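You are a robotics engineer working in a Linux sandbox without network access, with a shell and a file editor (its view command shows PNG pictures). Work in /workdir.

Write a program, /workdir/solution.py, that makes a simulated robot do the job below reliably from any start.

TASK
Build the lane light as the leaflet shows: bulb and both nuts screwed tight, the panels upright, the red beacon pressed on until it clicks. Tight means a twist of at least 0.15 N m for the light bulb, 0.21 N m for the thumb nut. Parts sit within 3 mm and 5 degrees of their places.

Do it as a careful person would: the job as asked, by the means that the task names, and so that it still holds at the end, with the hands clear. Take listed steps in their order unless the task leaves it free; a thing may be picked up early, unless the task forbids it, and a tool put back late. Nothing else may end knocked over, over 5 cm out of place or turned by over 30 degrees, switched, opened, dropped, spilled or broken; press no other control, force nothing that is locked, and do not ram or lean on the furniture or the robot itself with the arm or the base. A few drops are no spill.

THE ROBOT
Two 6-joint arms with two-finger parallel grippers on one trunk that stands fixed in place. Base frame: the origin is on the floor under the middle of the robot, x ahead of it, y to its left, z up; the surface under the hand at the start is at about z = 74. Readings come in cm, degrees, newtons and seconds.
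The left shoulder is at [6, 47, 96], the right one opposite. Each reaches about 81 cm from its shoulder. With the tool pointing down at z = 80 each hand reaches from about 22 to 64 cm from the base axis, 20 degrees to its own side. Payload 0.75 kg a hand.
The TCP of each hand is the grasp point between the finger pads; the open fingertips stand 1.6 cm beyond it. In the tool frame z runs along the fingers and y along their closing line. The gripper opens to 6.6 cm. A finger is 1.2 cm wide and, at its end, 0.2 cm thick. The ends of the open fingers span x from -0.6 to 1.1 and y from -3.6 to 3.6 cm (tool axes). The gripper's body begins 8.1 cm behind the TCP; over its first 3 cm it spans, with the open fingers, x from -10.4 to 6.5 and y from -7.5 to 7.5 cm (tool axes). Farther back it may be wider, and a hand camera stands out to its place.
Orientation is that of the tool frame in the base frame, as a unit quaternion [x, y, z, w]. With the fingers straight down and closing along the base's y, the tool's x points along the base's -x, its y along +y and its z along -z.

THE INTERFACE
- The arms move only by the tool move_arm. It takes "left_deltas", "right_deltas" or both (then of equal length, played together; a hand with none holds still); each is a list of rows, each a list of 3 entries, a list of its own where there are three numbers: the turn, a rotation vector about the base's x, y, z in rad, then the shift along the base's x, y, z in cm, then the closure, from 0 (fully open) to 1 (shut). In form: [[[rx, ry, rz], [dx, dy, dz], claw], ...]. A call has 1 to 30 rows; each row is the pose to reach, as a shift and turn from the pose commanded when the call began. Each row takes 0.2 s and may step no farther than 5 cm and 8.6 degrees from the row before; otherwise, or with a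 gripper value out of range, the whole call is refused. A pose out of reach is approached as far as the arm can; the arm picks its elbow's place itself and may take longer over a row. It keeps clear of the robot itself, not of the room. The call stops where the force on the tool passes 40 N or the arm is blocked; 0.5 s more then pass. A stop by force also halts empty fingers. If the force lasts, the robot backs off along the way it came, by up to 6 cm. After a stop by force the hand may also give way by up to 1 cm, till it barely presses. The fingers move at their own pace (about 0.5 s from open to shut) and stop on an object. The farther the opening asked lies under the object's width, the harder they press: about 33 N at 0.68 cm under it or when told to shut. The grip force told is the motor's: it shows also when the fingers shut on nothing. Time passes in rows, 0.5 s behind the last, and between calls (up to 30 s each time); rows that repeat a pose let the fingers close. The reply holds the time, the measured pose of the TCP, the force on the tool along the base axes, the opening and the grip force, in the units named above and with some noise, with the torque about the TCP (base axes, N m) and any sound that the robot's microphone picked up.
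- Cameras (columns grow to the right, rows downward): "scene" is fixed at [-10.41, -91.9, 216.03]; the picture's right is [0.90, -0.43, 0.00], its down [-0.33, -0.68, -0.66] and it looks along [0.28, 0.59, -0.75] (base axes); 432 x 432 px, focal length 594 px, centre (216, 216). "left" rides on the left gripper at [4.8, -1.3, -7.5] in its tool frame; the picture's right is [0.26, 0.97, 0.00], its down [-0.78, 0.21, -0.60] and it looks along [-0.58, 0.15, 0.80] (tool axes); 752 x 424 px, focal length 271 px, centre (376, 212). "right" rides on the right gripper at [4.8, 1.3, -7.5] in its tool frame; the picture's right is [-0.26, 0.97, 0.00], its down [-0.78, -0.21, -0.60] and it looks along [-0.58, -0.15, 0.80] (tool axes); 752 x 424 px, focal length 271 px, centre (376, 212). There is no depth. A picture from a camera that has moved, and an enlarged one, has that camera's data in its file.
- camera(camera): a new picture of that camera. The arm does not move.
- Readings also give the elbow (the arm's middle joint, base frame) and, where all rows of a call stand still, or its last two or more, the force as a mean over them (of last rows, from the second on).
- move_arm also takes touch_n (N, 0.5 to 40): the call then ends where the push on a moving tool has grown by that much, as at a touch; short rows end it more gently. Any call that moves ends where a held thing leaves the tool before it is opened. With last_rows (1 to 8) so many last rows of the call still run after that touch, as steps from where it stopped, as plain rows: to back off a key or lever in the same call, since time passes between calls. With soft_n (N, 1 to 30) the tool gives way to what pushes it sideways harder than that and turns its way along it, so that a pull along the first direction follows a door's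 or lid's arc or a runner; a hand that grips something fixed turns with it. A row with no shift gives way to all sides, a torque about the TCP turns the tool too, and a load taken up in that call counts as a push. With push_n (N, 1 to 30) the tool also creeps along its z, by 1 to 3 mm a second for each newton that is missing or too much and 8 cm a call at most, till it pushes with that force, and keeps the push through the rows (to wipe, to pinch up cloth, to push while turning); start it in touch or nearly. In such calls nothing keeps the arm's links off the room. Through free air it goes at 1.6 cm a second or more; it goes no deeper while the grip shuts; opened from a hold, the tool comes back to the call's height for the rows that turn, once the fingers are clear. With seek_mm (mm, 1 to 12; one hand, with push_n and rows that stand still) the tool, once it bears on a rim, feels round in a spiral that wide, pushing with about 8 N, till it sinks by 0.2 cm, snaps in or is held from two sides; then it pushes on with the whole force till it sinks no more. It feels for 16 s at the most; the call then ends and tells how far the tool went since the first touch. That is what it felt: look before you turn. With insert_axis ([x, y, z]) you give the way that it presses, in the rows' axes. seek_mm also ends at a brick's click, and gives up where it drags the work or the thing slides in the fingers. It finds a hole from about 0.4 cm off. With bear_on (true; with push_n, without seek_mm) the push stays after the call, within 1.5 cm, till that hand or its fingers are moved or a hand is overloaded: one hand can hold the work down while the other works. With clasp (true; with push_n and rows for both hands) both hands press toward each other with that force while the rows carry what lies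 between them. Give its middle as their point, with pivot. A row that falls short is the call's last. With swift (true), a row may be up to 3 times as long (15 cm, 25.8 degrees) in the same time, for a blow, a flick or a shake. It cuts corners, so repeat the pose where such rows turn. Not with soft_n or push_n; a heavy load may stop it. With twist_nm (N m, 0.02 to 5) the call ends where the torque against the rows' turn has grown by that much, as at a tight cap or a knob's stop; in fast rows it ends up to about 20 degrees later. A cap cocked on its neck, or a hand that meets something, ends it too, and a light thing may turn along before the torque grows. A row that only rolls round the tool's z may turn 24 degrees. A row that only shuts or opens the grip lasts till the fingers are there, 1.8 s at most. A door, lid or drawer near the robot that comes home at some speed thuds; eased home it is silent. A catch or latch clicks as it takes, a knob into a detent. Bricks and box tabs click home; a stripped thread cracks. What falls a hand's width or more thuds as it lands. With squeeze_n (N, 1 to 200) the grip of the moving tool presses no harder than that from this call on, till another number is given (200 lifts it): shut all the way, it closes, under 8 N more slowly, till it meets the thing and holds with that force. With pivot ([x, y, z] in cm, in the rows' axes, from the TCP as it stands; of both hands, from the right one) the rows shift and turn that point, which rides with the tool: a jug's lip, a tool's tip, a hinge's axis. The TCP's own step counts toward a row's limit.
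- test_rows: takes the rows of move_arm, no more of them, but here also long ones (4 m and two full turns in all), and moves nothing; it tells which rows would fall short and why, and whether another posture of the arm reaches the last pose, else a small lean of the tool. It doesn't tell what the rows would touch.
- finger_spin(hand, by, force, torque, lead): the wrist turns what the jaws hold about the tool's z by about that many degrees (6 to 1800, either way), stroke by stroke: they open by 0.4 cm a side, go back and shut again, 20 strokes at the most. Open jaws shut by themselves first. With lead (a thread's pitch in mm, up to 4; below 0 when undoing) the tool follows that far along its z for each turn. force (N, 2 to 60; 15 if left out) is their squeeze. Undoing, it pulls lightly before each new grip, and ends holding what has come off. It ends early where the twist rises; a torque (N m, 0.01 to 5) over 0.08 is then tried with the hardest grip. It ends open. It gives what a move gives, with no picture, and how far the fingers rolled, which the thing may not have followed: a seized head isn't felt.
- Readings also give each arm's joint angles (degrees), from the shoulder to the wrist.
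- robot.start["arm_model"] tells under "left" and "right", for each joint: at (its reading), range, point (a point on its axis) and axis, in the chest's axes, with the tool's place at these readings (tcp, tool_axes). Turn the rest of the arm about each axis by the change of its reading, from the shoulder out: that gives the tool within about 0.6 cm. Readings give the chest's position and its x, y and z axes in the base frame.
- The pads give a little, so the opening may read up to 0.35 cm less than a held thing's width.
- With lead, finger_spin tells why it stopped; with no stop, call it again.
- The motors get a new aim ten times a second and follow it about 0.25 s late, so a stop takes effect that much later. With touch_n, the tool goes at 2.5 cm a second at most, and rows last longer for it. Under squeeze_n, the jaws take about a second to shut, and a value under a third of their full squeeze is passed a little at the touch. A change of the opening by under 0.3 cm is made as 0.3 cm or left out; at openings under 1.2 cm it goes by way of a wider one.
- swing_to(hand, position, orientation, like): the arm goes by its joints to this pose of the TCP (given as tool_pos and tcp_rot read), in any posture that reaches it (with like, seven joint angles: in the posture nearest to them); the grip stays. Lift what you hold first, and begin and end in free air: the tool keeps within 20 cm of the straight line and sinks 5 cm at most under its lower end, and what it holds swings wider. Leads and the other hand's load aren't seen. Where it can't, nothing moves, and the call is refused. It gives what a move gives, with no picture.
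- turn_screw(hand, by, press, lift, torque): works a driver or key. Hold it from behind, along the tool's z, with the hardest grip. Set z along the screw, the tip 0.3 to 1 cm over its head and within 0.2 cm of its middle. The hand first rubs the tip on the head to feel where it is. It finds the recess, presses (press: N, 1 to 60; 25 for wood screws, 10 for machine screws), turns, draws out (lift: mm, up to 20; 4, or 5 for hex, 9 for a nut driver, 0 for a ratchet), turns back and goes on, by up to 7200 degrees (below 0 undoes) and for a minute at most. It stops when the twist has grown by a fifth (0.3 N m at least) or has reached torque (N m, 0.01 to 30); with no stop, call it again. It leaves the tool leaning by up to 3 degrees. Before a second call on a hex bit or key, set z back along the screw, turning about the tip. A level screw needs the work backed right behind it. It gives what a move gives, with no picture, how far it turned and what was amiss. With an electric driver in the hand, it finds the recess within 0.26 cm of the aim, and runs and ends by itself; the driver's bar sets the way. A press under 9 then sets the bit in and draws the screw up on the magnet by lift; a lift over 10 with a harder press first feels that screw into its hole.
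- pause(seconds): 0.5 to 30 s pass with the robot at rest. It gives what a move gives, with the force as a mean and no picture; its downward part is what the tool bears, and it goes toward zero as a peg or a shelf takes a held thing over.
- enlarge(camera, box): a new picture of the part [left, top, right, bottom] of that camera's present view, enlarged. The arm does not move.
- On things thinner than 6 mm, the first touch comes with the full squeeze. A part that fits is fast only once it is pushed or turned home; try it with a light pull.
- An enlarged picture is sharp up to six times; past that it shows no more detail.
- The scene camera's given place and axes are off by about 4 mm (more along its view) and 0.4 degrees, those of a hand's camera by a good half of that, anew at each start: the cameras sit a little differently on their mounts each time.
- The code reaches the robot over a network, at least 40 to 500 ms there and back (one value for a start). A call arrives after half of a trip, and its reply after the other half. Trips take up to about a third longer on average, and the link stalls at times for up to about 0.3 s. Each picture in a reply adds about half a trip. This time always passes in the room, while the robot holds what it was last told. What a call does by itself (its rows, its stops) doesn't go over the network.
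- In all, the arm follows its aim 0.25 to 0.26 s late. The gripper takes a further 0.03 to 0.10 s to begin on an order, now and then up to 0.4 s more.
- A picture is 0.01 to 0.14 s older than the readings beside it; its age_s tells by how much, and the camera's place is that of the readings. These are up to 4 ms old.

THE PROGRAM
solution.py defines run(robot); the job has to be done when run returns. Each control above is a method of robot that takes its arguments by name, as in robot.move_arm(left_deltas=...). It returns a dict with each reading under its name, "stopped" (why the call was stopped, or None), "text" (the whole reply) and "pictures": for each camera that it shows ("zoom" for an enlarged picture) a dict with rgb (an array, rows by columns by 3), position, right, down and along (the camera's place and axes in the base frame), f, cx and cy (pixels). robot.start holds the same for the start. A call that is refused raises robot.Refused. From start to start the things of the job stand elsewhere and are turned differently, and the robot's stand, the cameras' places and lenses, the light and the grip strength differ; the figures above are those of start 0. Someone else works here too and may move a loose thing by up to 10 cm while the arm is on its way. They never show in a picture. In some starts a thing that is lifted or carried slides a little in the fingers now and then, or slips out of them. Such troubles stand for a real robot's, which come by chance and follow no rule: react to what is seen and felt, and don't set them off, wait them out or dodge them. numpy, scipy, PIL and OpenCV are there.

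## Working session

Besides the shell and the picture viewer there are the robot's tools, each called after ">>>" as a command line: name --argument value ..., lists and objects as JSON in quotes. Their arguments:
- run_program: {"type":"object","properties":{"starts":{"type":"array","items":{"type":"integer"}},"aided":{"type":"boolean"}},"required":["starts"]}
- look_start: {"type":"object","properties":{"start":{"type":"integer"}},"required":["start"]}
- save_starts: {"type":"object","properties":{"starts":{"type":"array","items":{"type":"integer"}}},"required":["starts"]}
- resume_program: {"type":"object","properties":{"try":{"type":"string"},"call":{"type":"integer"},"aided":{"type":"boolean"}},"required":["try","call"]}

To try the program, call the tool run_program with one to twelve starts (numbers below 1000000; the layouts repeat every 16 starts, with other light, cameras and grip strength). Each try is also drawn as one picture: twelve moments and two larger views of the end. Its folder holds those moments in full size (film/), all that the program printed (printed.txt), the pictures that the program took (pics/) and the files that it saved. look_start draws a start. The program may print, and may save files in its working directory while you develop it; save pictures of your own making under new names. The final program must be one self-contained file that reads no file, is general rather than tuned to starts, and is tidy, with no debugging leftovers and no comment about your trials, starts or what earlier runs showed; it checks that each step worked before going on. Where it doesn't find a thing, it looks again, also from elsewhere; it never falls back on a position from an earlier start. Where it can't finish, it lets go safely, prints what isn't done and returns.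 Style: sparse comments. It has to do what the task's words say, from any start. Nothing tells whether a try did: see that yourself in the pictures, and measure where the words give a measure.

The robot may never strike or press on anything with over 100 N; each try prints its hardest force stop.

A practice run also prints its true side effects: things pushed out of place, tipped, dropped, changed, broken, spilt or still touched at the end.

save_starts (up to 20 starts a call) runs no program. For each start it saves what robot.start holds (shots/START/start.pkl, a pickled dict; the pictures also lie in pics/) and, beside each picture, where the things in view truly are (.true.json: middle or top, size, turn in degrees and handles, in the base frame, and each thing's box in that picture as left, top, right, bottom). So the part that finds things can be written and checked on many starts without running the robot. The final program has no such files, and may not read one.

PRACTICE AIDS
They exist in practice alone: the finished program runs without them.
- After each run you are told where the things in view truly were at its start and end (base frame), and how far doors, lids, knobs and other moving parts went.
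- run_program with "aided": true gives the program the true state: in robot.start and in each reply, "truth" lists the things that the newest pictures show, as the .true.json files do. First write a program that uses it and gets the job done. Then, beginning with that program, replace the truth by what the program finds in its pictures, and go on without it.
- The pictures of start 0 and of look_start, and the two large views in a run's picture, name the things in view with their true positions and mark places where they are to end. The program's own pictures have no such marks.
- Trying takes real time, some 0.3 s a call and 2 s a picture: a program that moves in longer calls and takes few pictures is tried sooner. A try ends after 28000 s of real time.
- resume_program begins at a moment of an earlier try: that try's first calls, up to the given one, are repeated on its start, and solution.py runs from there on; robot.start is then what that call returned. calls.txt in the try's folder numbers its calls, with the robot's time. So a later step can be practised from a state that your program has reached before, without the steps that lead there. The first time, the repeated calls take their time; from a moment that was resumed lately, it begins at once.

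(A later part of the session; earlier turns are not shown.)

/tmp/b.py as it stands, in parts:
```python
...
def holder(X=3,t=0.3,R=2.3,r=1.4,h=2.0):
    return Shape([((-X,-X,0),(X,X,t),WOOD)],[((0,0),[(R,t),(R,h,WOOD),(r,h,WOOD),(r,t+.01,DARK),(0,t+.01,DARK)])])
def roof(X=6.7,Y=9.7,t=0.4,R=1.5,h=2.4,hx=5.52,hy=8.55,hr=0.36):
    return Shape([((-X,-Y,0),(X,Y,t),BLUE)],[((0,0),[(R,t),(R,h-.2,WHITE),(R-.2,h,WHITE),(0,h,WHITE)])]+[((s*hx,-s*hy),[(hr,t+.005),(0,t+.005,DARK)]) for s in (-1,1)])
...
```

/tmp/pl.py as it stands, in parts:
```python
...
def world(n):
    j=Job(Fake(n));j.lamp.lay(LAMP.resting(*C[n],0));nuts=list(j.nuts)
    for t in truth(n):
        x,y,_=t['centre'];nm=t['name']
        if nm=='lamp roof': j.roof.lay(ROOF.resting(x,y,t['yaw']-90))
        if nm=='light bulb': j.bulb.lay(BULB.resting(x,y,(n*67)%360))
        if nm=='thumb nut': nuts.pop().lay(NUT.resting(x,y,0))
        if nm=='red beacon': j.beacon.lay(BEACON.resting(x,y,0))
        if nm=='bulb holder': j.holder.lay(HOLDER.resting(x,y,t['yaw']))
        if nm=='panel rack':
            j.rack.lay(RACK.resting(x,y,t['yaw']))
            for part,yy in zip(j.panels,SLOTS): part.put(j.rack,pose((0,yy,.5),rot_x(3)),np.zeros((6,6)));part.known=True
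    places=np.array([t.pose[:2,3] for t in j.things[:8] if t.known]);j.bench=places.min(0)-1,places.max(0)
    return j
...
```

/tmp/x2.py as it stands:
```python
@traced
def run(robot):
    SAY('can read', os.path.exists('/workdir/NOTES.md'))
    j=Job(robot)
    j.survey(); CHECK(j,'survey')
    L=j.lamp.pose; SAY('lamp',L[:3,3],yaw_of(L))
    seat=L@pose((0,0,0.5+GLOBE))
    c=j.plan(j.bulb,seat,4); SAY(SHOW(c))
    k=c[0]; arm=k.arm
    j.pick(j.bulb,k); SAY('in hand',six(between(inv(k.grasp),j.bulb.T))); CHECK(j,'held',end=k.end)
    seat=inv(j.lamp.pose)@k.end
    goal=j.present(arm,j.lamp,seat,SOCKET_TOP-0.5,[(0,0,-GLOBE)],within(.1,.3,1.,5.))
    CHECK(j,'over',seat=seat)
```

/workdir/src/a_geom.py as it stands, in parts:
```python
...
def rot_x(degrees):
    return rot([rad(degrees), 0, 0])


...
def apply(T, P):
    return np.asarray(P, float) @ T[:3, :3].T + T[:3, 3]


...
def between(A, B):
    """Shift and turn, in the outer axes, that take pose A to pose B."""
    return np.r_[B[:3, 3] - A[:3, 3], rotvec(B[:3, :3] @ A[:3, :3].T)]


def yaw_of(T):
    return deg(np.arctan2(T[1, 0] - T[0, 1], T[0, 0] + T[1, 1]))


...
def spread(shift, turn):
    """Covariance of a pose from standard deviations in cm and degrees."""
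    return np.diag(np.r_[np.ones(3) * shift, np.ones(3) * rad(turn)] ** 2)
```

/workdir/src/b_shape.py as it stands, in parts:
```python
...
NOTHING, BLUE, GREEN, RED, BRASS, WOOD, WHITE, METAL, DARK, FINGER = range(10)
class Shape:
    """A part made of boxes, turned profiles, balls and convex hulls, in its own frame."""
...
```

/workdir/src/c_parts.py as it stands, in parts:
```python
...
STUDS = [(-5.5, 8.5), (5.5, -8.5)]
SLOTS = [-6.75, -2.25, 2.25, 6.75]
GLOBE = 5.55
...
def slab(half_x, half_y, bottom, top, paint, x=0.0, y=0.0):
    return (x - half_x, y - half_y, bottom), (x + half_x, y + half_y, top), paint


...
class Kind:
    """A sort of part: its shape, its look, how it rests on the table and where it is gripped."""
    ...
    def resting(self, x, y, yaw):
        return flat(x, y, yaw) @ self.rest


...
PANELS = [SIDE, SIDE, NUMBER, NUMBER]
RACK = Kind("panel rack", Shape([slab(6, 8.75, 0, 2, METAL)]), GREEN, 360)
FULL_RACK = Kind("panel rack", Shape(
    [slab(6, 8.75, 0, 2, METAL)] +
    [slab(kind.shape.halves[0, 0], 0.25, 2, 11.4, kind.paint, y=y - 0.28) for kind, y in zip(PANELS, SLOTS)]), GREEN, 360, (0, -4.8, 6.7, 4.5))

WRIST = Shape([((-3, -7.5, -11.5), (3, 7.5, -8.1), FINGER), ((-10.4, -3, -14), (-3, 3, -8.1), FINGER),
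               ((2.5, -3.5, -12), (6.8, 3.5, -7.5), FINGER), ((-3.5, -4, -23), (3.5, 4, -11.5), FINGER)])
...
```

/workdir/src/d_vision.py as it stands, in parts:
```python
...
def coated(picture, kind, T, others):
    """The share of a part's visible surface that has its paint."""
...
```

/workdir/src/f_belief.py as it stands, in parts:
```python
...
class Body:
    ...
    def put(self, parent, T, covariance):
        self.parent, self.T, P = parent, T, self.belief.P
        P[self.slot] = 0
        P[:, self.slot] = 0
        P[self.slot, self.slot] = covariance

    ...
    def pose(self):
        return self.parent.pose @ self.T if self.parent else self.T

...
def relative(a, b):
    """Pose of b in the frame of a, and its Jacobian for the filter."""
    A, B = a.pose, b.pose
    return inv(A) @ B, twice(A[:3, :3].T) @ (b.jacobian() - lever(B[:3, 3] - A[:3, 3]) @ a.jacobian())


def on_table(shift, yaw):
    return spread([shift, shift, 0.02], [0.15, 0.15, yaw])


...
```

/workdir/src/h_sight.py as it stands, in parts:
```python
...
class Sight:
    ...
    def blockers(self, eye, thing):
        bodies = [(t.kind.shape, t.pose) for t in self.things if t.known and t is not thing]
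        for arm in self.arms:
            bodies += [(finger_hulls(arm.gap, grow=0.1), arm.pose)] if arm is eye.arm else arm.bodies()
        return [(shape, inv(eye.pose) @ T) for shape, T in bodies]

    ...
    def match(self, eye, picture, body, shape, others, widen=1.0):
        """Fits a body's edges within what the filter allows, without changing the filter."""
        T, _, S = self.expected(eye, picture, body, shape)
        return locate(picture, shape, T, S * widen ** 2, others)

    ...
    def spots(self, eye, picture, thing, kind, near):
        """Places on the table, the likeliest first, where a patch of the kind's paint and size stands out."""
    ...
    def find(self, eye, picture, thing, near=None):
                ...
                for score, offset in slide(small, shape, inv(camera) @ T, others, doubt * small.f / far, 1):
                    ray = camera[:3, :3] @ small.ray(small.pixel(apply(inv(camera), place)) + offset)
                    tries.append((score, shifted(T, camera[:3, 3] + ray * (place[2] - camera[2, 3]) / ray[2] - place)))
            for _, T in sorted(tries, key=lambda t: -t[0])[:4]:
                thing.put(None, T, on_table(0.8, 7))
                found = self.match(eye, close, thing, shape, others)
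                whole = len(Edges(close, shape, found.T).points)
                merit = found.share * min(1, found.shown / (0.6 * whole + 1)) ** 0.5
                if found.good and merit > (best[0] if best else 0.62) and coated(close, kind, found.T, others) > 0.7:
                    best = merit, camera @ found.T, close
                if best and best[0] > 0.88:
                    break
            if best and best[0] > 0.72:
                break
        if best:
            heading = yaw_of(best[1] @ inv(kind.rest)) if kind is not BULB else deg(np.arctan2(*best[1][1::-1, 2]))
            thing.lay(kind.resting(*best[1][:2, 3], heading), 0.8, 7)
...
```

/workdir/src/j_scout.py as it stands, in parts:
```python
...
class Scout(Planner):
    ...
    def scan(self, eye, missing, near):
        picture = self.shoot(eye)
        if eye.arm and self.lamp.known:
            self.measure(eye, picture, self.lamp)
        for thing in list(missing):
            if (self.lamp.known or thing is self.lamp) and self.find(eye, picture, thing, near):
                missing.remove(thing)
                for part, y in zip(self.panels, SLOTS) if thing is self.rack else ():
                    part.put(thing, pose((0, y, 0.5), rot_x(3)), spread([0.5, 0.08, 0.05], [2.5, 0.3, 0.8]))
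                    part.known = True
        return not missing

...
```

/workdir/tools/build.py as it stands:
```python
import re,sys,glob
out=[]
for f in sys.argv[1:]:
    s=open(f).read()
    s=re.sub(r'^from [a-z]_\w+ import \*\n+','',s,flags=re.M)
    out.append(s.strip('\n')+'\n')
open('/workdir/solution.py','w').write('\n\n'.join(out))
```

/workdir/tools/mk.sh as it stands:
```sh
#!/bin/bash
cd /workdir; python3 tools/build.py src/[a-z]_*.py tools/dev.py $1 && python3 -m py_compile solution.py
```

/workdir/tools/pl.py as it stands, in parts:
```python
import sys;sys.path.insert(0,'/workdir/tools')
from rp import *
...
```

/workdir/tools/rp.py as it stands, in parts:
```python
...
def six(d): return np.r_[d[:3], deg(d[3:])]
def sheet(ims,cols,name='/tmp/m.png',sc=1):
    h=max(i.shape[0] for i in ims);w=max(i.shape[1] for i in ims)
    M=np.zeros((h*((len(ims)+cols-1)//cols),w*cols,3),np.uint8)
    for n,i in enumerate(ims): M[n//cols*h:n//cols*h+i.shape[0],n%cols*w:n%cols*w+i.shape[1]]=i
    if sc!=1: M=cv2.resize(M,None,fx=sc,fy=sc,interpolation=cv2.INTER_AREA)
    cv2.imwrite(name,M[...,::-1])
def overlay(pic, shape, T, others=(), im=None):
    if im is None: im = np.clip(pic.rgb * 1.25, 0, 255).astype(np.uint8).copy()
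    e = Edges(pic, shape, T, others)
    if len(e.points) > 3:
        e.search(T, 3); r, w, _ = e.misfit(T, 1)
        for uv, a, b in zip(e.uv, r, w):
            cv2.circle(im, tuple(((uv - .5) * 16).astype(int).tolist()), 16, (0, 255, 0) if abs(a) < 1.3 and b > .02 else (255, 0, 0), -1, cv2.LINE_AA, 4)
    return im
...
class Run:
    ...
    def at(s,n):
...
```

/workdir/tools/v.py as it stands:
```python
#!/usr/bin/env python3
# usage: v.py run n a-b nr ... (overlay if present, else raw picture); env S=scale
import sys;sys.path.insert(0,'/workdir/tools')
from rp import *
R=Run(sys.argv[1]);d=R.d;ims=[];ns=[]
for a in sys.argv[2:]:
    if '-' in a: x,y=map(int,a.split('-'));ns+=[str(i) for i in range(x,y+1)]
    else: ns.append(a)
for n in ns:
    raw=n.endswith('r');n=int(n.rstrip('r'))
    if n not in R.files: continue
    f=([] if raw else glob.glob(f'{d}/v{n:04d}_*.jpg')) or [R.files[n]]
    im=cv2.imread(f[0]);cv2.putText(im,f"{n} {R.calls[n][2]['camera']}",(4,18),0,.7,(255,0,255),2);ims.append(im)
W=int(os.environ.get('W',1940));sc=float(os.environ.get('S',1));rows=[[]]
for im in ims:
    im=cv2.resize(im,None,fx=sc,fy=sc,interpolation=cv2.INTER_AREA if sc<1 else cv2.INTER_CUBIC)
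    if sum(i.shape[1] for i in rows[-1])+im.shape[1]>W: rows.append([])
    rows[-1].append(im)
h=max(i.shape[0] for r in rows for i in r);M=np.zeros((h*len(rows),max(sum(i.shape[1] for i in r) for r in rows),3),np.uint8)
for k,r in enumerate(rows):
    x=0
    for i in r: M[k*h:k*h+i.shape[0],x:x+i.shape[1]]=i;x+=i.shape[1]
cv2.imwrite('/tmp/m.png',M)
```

View /tmp/m.png

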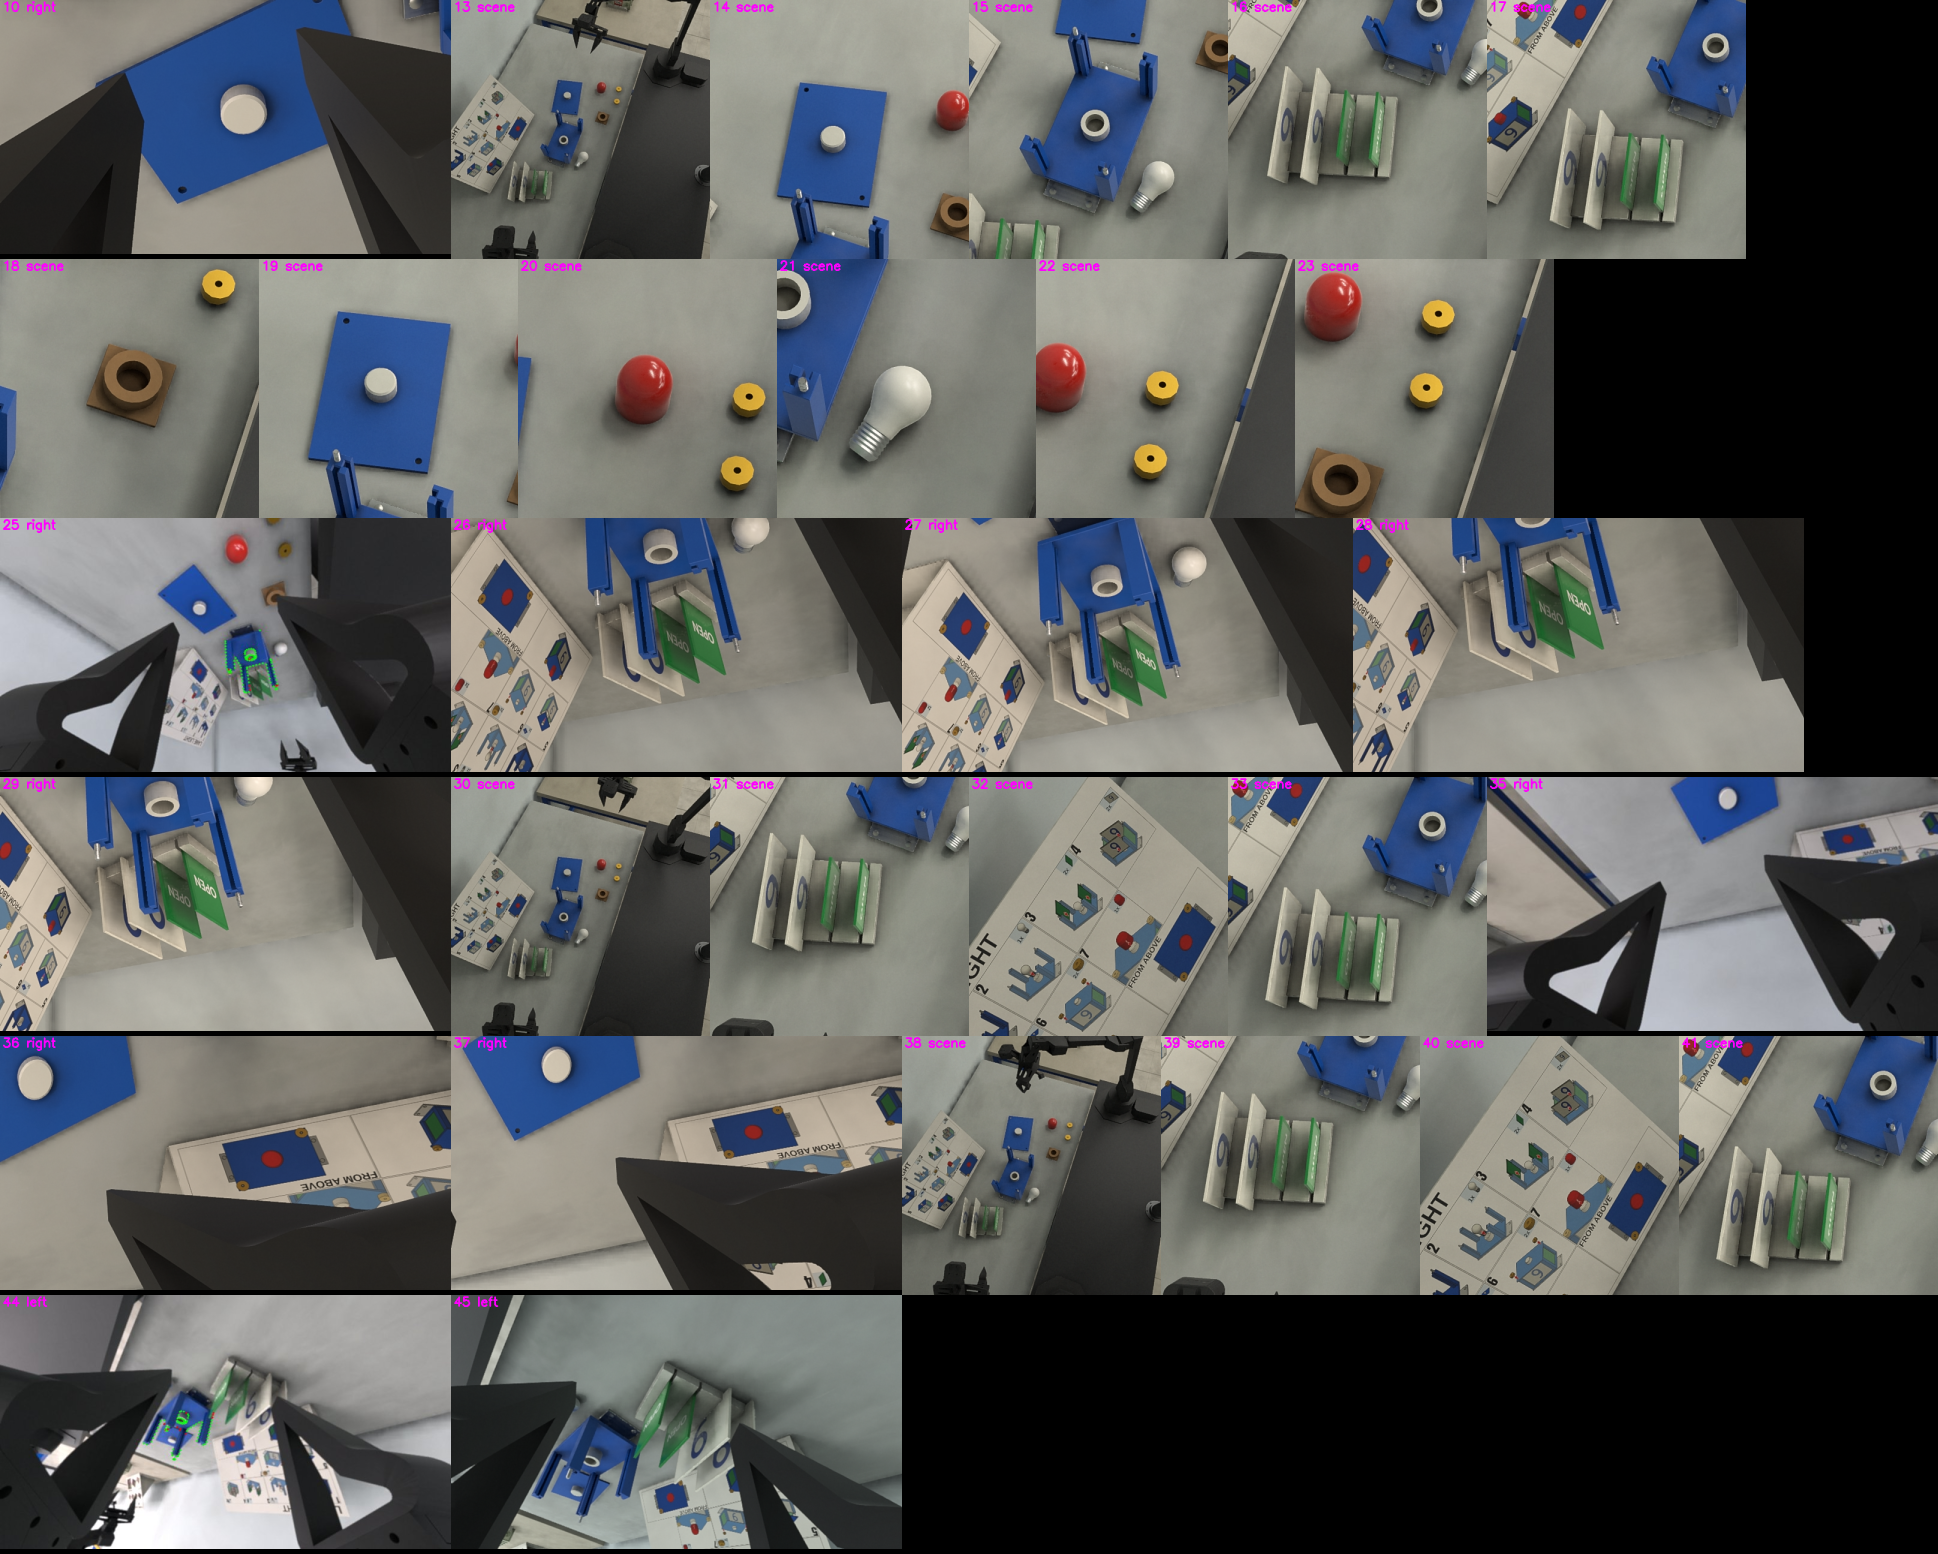

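```bash
cd /workdir && cat > /tmp/t3.py <<'E'
import sys;sys.path.insert(0,'/workdir/tools')
from rp import *
R=Run('009/13')
j,eye,pic=R.at(13);j2,_,_=R.at(25)
j=R.at(25)[0];eye=j.scene
ims=[]
for n in (16,17):
  close=R.at(n)[2]
  T=RACK.resting(47.5,27.1,-73)
  j.rack.put(None,T,on_table(1.5,5));others=j.blockers(eye,j.rack)
  f=j.match(eye,close,j.rack,FULL_RACK.shape,others);print(f.count,f.shown,f.surprise,coated(close,FULL_RACK,f.T,others),(eye.pose@f.T)[:3,3],yaw_of(eye.pose@f.T))
  ims.append(overlay(close,FULL_RACK.shape,f.T,others))
print(j.spots(eye,pic,j.rack,FULL_RACK,None),apply(T,FULL_RACK.anchor))
sheet(ims,2,sc=2)
E
python3 /tmp/t3.py; grep -o '"name": "[a-z]* panel"[^}]*' shots/13/pics/000_scene.true.json | cut -c1-140
```

```text
223 334 1.3544926996899058 0.44660194174757284 [47.42 27.11 73.57] -73.3536632413037
228 341 1.4083342326268968 0.4411764705882353 [47.44 27.09 73.52] -73.38668105059685
[array([42. , 29. , 80.7]), array([81. ,  6.5, 80.7]), array([49.5, 21.5, 80.7]), array([40.5, 21.5, 80.7])] [42.91 25.7  80.7 ]
"name": "side panel", "centre": [40.8, 25.1, 79.9], "size": [9.3, 0.4, 10.9], "yaw": -73.0, "tilt": 3, "foot_top_z": [74.5, 85.4], "box": [1
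"name": "number panel", "centre": [49.4, 27.7, 79.9], "size": [15.3, 0.4, 10.9], "yaw": -73.0, "tilt": 3, "foot_top_z": [74.5, 85.4], "box":
"name": "side panel", "centre": [45.1, 26.4, 79.9], "size": [9.3, 0.4, 10.9], "yaw": -73.0, "tilt": 3, "foot_top_z": [74.5, 85.4], "box": [1
"name": "number panel", "centre": [53.7, 29.0, 79.9], "size": [15.3, 0.4, 10.9], "yaw": -73.0, "tilt": 3, "foot_top_z": [74.5, 85.4], "box":
```

View /tmp/m.png

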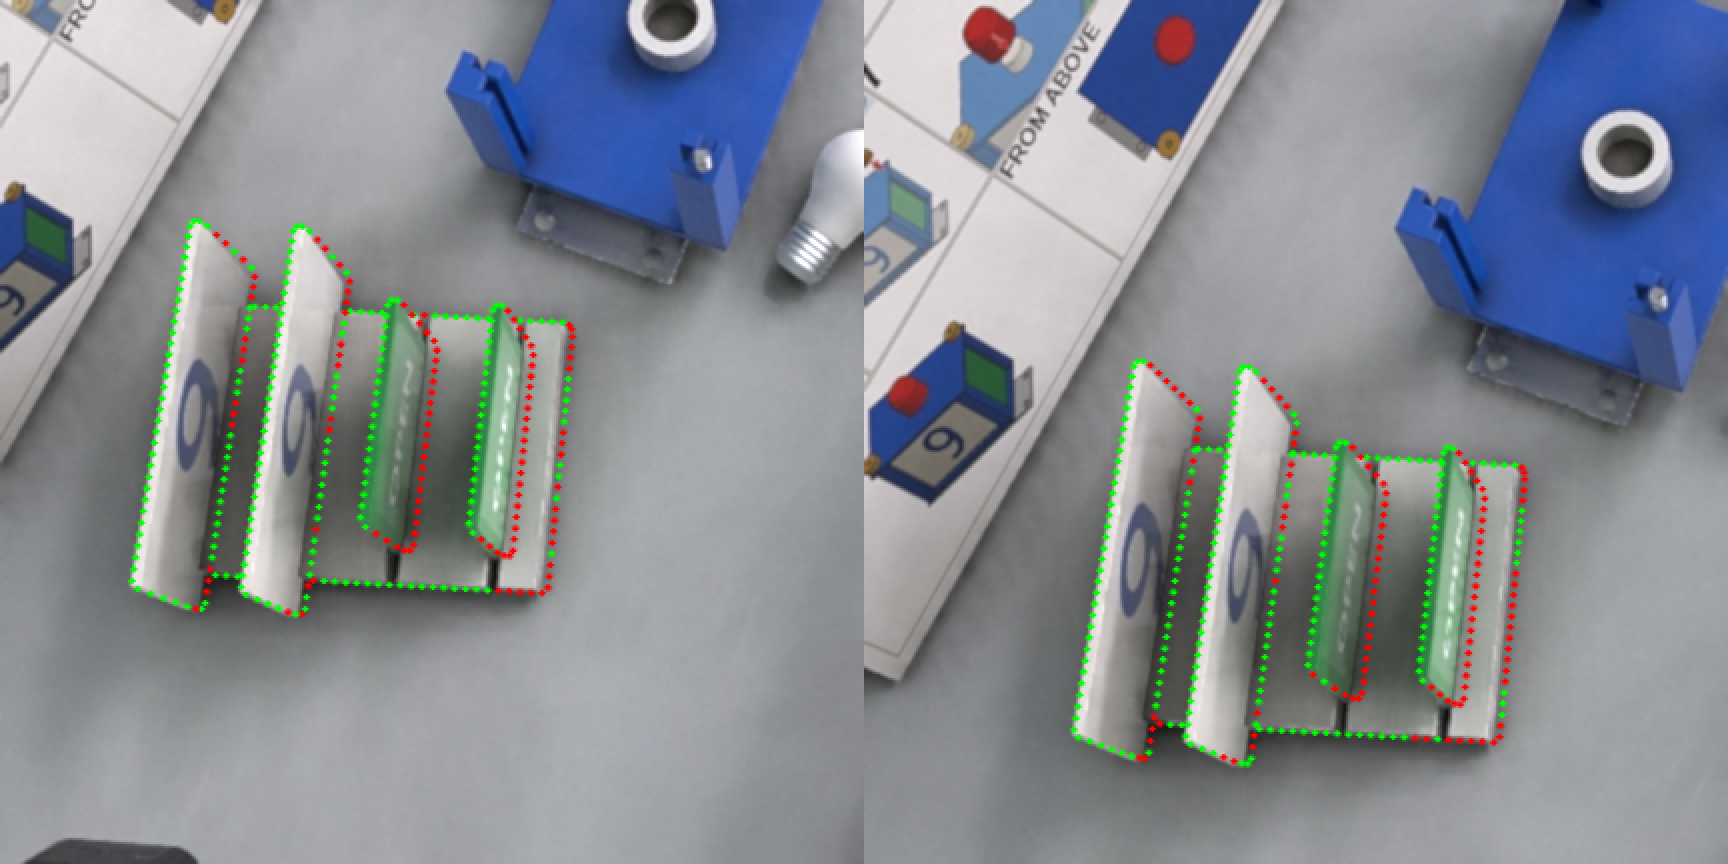

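```bash
cd /workdir && python3 - <<'E'
s=open('src/c_parts.py').read()
a=s.index('FULL_RACK = ');b=s.index('WRIST = ')
s=s[:a]+'''FULL_RACK = Kind("panel rack", Shape(
    [slab(6, 8.75, 0, 2, METAL)], hulls=[(apply(T, kind.shape.corners), kind.paint) for kind, T in zip(PANELS, SLOTS)]),
    GREEN, 360, (0, -4.8, 6.7, 4.5))

'''+s[b:]
s=s.replace("SLOTS = [-6.75, -2.25, 2.25, 6.75]","SLOTS = [pose((0, y, 0.5), rot_x(2.7)) for y in (-6.75, -2.25, 2.25, 6.75)]")
open('src/c_parts.py','w').write(s)
s=open('src/j_scout.py').read()
s=s.replace("for part, y in zip(self.panels, SLOTS)","for part, slot in zip(self.panels, SLOTS)").replace("pose((0, y, 0.5), rot_x(3)), spread([0.5, 0.08, 0.05], [2.5, 0.3, 0.8])","slot, spread([0.4, 0.08, 0.05], [2.0, 0.3, 0.8])")
open('src/j_scout.py','w').write(s)
s=open('src/h_sight.py').read()
s=s.replace("found.T, others) > 0.7:","found.T, others) > 0.55:")
open('src/h_sight.py','w').write(s)
s=open('tools/pl.py').read()
s=s.replace("pose((0,yy,.5),rot_x(3))","yy")
open('tools/pl.py','w').write(s)
E
python3 /tmp/t3.py
```

```text
230 243 1.2733756672045236 0.6153846153846154 [47.77 27.19 73.46] -73.34519083271147
229 247 1.3215948535672866 0.6103896103896104 [47.77 27.18 73.46] -73.38177673956766
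[array([42. , 29. , 80.7]), array([81. ,  6.5, 80.7]), array([49.5, 21.5, 80.7]), array([40.5, 21.5, 80.7])] [42.91 25.7  80.7 ]
```

View /tmp/m.png

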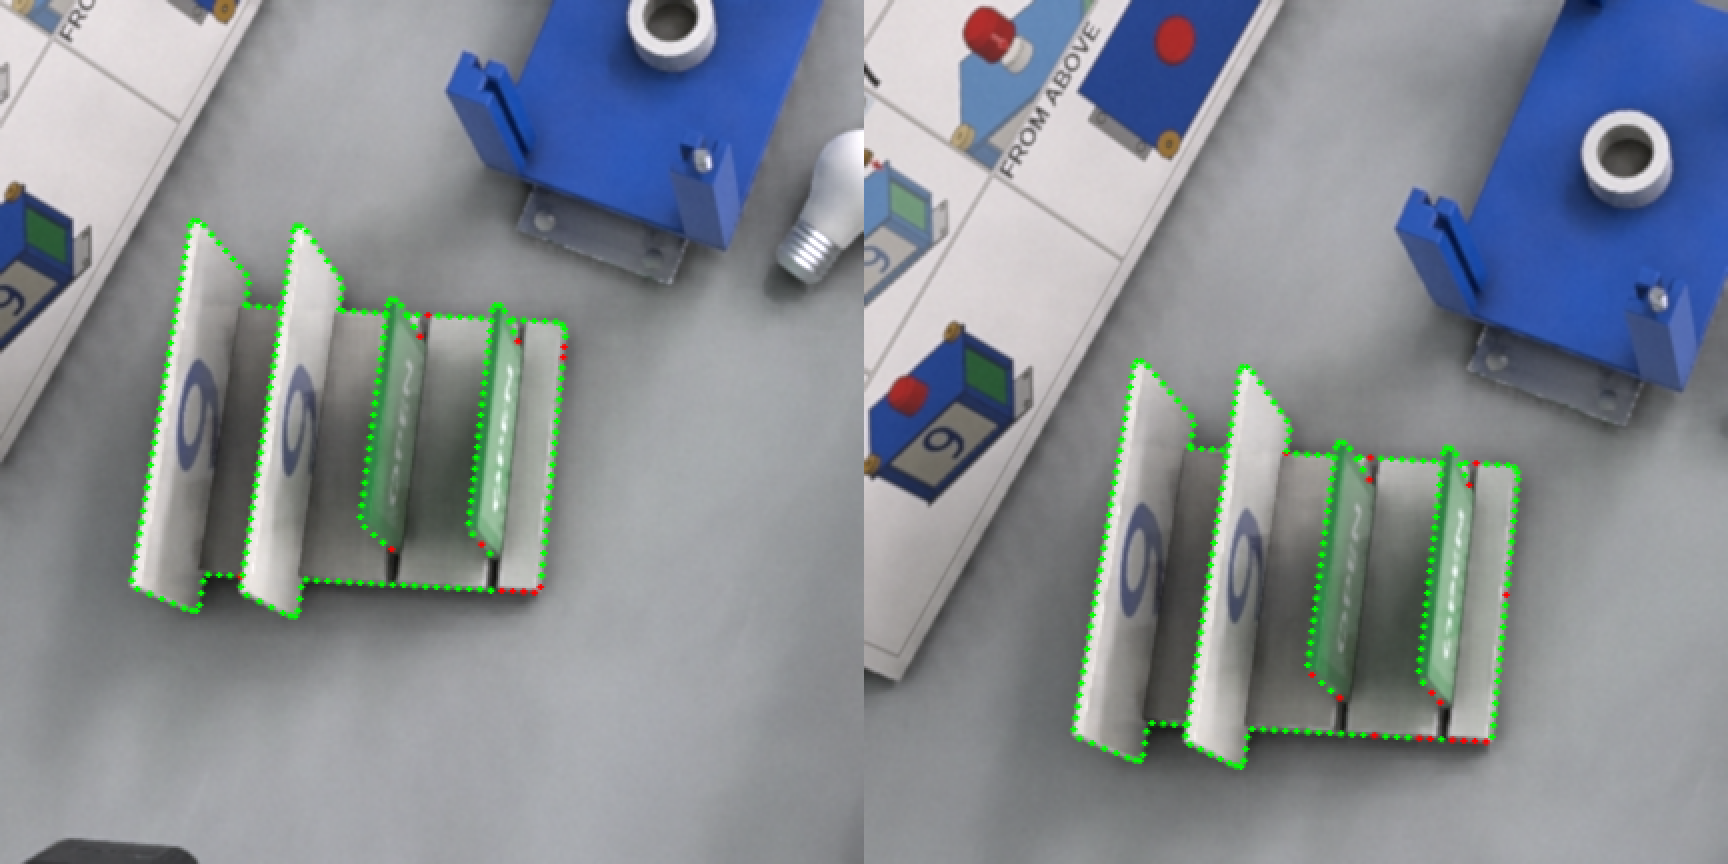

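```bash
cd /workdir && sed -i 's/found.T, others) > 0.55:/found.T, others) > 1.35 - merit:/' src/h_sight.py && sed -i "/can read/d" /tmp/x2.py && tools/mk.sh /tmp/x2.py
```

```text
(no output)
```

>>> run_program --starts '[13]'

```text
start 13: the program ran to its end; ended at 70 s after 51 calls; force stops 0; side effects: light bulb is still touched; picture: runs/010_start13/film.png
truly, at the start (base frame, cm): side panel middle [40.8, 25.1, 79.9], turned -73.0 degrees; number panel middle [49.4, 27.7, 79.9], turned -73.0 degrees; side panel middle [45.1, 26.4, 79.9], turned -73.0 degrees; number panel middle [53.7, 29.0, 79.9], turned -73.0 degrees; lamp roof middle [48.9, -20.3, 75.2], turned -78.0 degrees; light bulb middle [30.5, 9.1, 75.9], turned 146.0 degrees; thumb nut middle [23.9, -26.0, 74.7], turned 112.0 degrees; thumb nut middle [25.0, -33.3, 74.7], turned 106.0 degrees; red beacon middle [33.8, -30.7, 76.4], turned -69.0 degrees; bulb holder middle [28.0, -15.0, 75.0], turned -90.0 degrees; panel rack middle [47.5, 27.1, 75.0], turned -73.0 degrees
truly, at the end (base frame, cm): side panel middle [40.8, 25.1, 79.9], turned -73.0 degrees; number panel middle [49.4, 27.7, 79.9], turned -73.0 degrees; side panel middle [45.1, 26.4, 79.9], turned -73.0 degrees; number panel middle [53.7, 29.0, 79.9], turned -73.0 degrees; lamp roof middle [48.9, -20.3, 75.2], turned -78.0 degrees; light bulb middle [41.2, 4.0, 83.5], turned -164.0 degrees; thumb nut middle [23.9, -26.0, 74.7], turned 112.0 degrees; thumb nut middle [25.0, -33.3, 74.7], turned 106.0 degrees; red beacon middle [33.8, -30.7, 76.4], turned -69.0 degrees; bulb holder middle [28.0, -15.0, 75.0], turned -90.0 degrees; panel rack middle [47.5, 27.1, 75.0], turned -73.0 degrees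; leaflet middle [71.6, 15.4, 87.3], turned -94.0 degrees
[28] CHECK survey t=35
[28] lamp [41.15  3.78 75.21] 0.41
[28] left tilt42 (7.1) ->[41.  4. 81.]
[39] in hand [ 0.12  0.   -0.05  0.05 -0.6   0.18]
[39] CHECK held t=52
[51] CHECK over t=69
```

```bash
cd /workdir && cut -c1-170 runs/010_start13/log.txt | tail -n +13; S=0.6 tools/v.py 010/13 24-51
```

```text
[24]     see left base ok 70/79 [ 0.6   1.35 -0.15  1.74 -1.89 -0.74] 0.5s
[24]     see left roof NO 5/42 [ 0.02 -0.08 -0.02 -0.03  0.02 -0.01] 0.0s
[24]     see left bulb holder NO 1/23 [-0.02  0.04  0.01  0.01 -0.01 -0.02] 0.0s
[25]     see left base ok 210/232 [-0.19  0.4   0.16  0.69 -0.3   0.42] 0.8s
[27]     see right base ok 108/116 [-0.66  1.18  2.07  1.7   1.24  0.28] 0.2s
[27]     see right roof NO 16/67 [-0.17  0.14 -0.43  0.31  0.57 -0.23] 0.0s
[27]     see right bulb holder NO 0/21 [ 0.  0.  0.  0.  0. -0.] 0.0s
[28]     see right base ok 266/278 [-0.11 -0.26  0.13 -0.95  0.62  0.21] 0.0s
[28] CHECK survey t=35
[28] lamp [41.15  3.78 75.21] 0.41
[28] left tilt42 (7.1) ->[41.  4. 81.]
[30]     see left bulb ok 125/138 [-0.58  0.17 -1.79  1.57  0.78 -2.79] 0.3s
[31]   straight left [ 0.02  0.12  0.16 -0.1   0.02  0.36] F [ 0.2 -0.9  1.7]
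[32]     see left bulb ok 146/162 [-0.01 -0.04  0.06 -0.13  0.01 -0.33] 0.4s
[33]   settle left True 1 [ 0.03  0.18  0.46  0.1  -0.01  0.72] -> [ 0.    0.02 -0.11 -0.02  0.18  0.13]
[34]   straight left [-0.01 -0.07  0.09 -0.33 -0.24 -0.29] F [-1.1  3.4  0.9]
[35]     see left bulb ok 166/176 [-0.01 -0.03  0.08 -0.11  0.02 -0.17] 0.1s
[36]   settle left True 1 [ 0.03 -0.03  0.19 -0.01 -0.26 -0.03] -> [ 0.   -0.08 -0.07  0.18 -0.06  0.02]
[37]   grip left (0,) gap 4.33 32.90
[38]   straight left [-0.24  0.09 -0.66  1.07  0.48 -0.05] F [ 0.  -0.8 -3. ]
[39]     see left bulb ok 116/140 [-0.01 -0.01  0.03 -0.42  0.12 -0.13] 0.5s
[39] in hand [ 0.12  0.   -0.05  0.05 -0.6   0.18]
[39] CHECK held t=52
[42]     see left base ok 149/152 [-0.74  0.43  1.54  0.58 -0.23 -2.48] 0.4s
[43]     see left bulb ok 117/140 [-0.02  0.   -0.01 -0.21 -0.23 -0.03] 0.4s
[43]     see left base ok 179/187 [-0.02 -0.    0.02 -0.01 -0.1   0.01] 0.2s
[44]     see right base ok 307/349 [-0.05 -0.05 -0.   -0.19  0.09  0.11] 1.2s
[44]     see right bulb ok 97/128 [ 0.05 -0.06  0.02  0.03  0.86 -0.05] 0.6s
[45]   straight left [-0.09 -0.05 -0.31  0.45  0.29 -0.19] F [ 1.2 -5.3 -2.3]
[46]     see left bulb ok 121/144 [-0.01  0.   -0.   -0.08 -0.06  0.12] 0.5s
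[46]     see left base ok 186/191 [-0.01 -0.05  0.06 -0.02 -0.06  0.01] 0.3s
[47]     see right base ok 312/342 [-0.01 -0.   -0.01 -0.03 -0.02  0.02] 0.9s
[47]     see right bulb ok 107/129 [ 0.02 -0.07  0.04 -0.01  0.22 -0.  ] 0.6s
[49]   settle left True 2 [-0.14  0.03  0.23  0.3   0.53 -0.09] -> [ 0.   -0.02  0.02 -0.03 -0.2  -0.85]
[50]     see left bulb ok 126/145 [-0.01  0.   -0.   -0.05 -0.1   0.09] 0.5s
[50]     see left base ok 191/194 [-0.01  0.01  0.03  0.1  -0.01 -0.01] 0.2s
[51]     see right base ok 302/333 [-0.01  0.01 -0.02 -0.01 -0.02  0.01] 0.8s
[51]     see right bulb ok 103/129 [ 0.02 -0.11  0.04 -0.01  0.11  0.02] 0.5s
[51] CHECK over t=69
[51] end: sim 69.40 real 92.20 cpu 19.27
```

View /tmp/m.png

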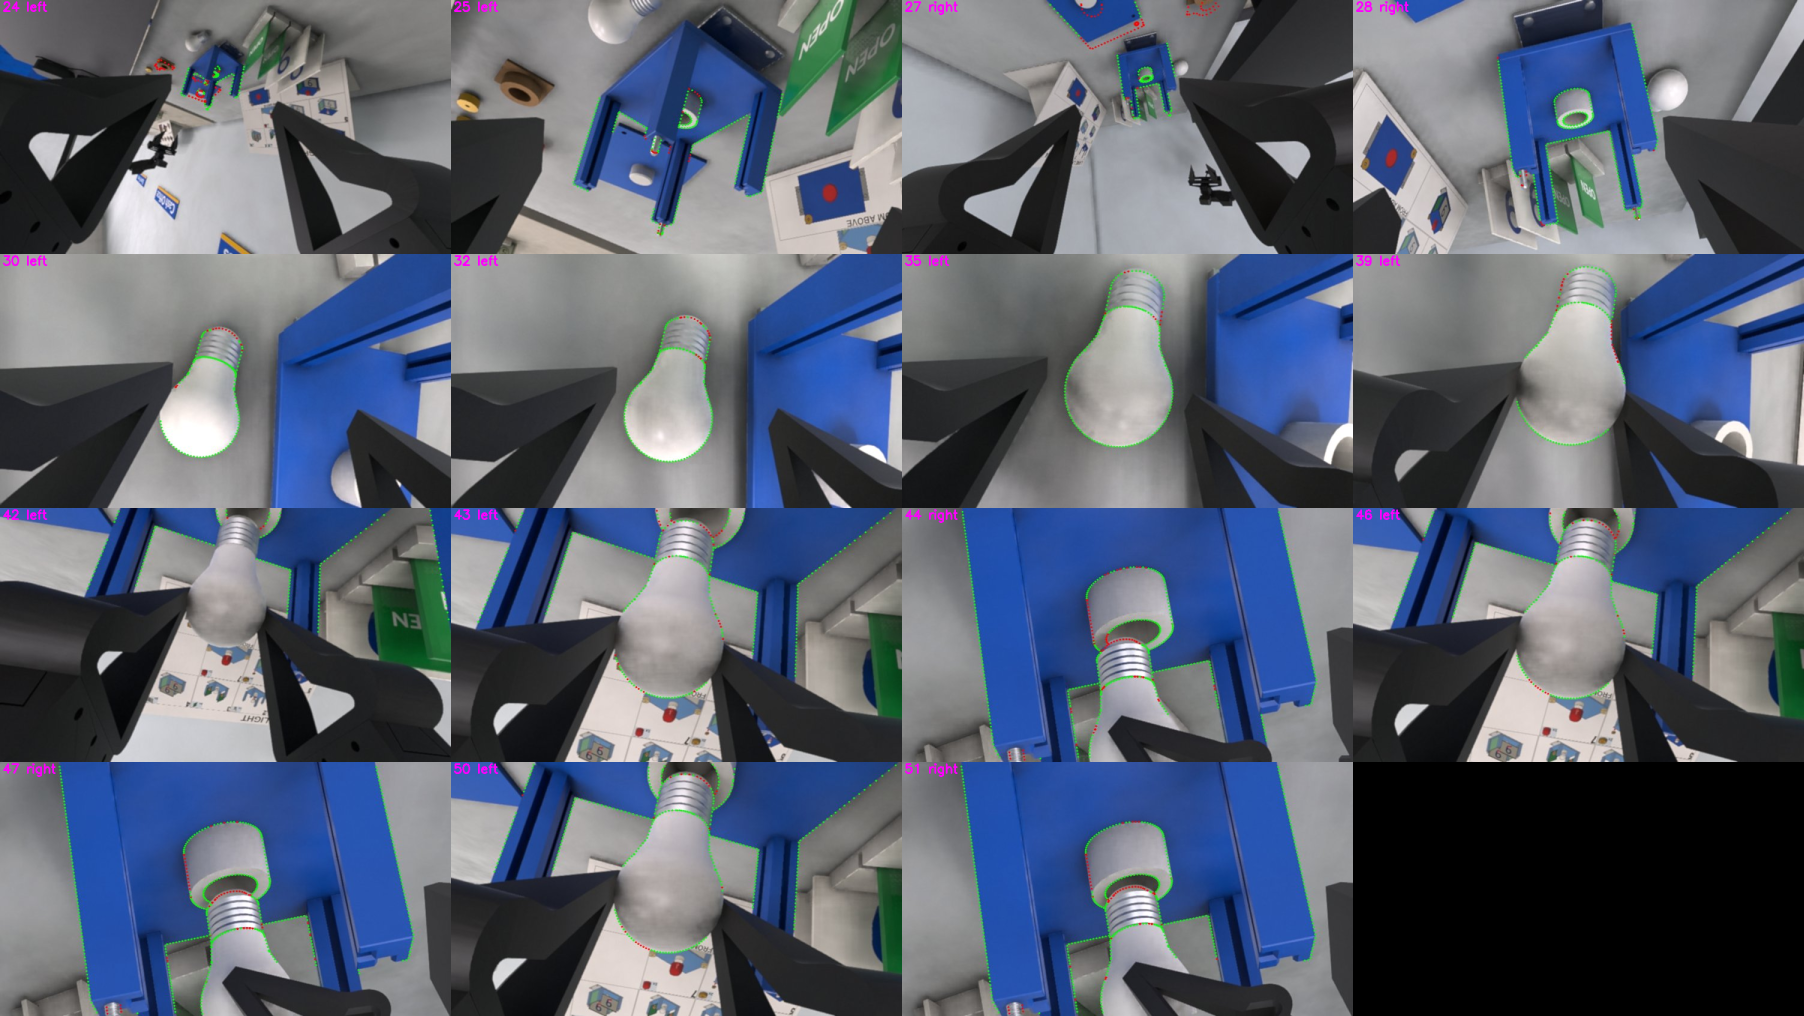

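```bash
cd /workdir && cat > /tmp/t4.py <<'E'
import sys;sys.path.insert(0,'/workdir/tools')
from rp import *
R=Run('010/13')
for n in (24,25,27,28,30,42,50):
    j,eye,pic=R.at(n)
    print(n,'lamp',j.lamp.pose[:3,3],'roof',j.roof.pose[:3,3],'holder',j.holder.pose[:3,3],'scene',six(between(j.scene.mount,j.scene.T)), 'sd lamp',np.sqrt(np.diag(j.belief.P))[j.lamp.slot][:3],'rel',np.sqrt(np.diag((lambda J:J@j.belief.P@J.T)(relative(j.lamp,j.roof)[1])))[:3])
j,eye,pic=R.at(27);j=R.at(28)[0];eye=j.arms[1].eye
im=None
for t in (j.lamp,j.roof,j.holder,j.bulb): im=overlay(pic,t.kind.shape,relative(eye,t)[0],j.blockers(eye,t),im)
sheet([im[:200,200:550]],1,sc=3)
E
python3 /tmp/t4.py
```

```text
24 lamp [41.38  3.62 75.06] roof [ 48.8  -20.04  74.  ] holder [ 27.99 -14.67  74.  ] scene [-0.   -0.    0.25  0.27 -0.16 -0.  ] sd lamp [0.69 0.67 0.14] rel [0.09 0.1  0.16]
25 lamp [41.22  3.8  75.07] roof [ 48.63 -19.85  74.  ] holder [ 27.83 -14.48  74.  ] scene [-0.14  0.15  0.26  0.29 -0.15 -0.  ] sd lamp [0.57 0.5  0.14] rel [0.09 0.1  0.15]
27 lamp [40.65  3.59 75.1 ] roof [ 48.11 -20.07  74.  ] holder [ 27.3  -14.73  74.  ] scene [-0.66 -0.08  0.26  0.28 -0.1   0.08] sd lamp [0.43 0.33 0.14] rel [0.08 0.1  0.15]
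28 lamp [40.89  3.61 75.15] roof [ 48.45 -20.04  74.  ] holder [ 27.62 -14.78  74.  ] scene [-0.55 -0.12  0.27  0.26 -0.1   0.3 ] sd lamp [0.3  0.28 0.14] rel [0.08 0.1  0.15]
30 lamp [41.15  3.78 75.21] roof [ 48.82 -19.86  74.  ] holder [ 27.96 -14.69  74.  ] scene [-0.42 -0.03  0.27  0.25 -0.1   0.55] sd lamp [0.25 0.25 0.14] rel [0.08 0.1  0.15]
42 lamp [40.95  3.76 75.29] roof [ 48.66 -19.89  74.  ] holder [ 27.8  -14.74  74.  ] scene [-0.59 -0.11  0.29  0.26 -0.08  0.6 ] sd lamp [0.2  0.19 0.13] rel [0.08 0.1  0.14]
50 lamp [40.62  4.26 76.28] roof [ 48.57 -19.74  74.  ] holder [ 27.68 -14.61  74.  ] scene [-0.67  0.03  0.47  0.29 -0.04  0.63] sd lamp [0.38 0.28 0.17] rel [0.16 0.18 0.21]
```

View /tmp/m.png

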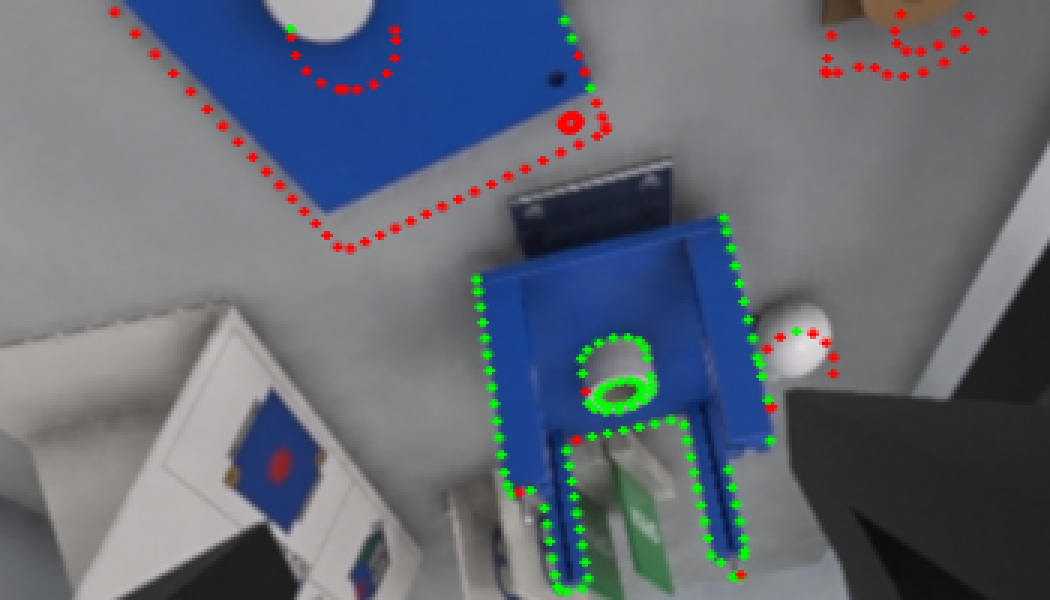

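```bash
cd /workdir && S=1.0 W=1510 tools/v.py 010/13 25r 28r 30r 44r
```

```text
(no output)
```

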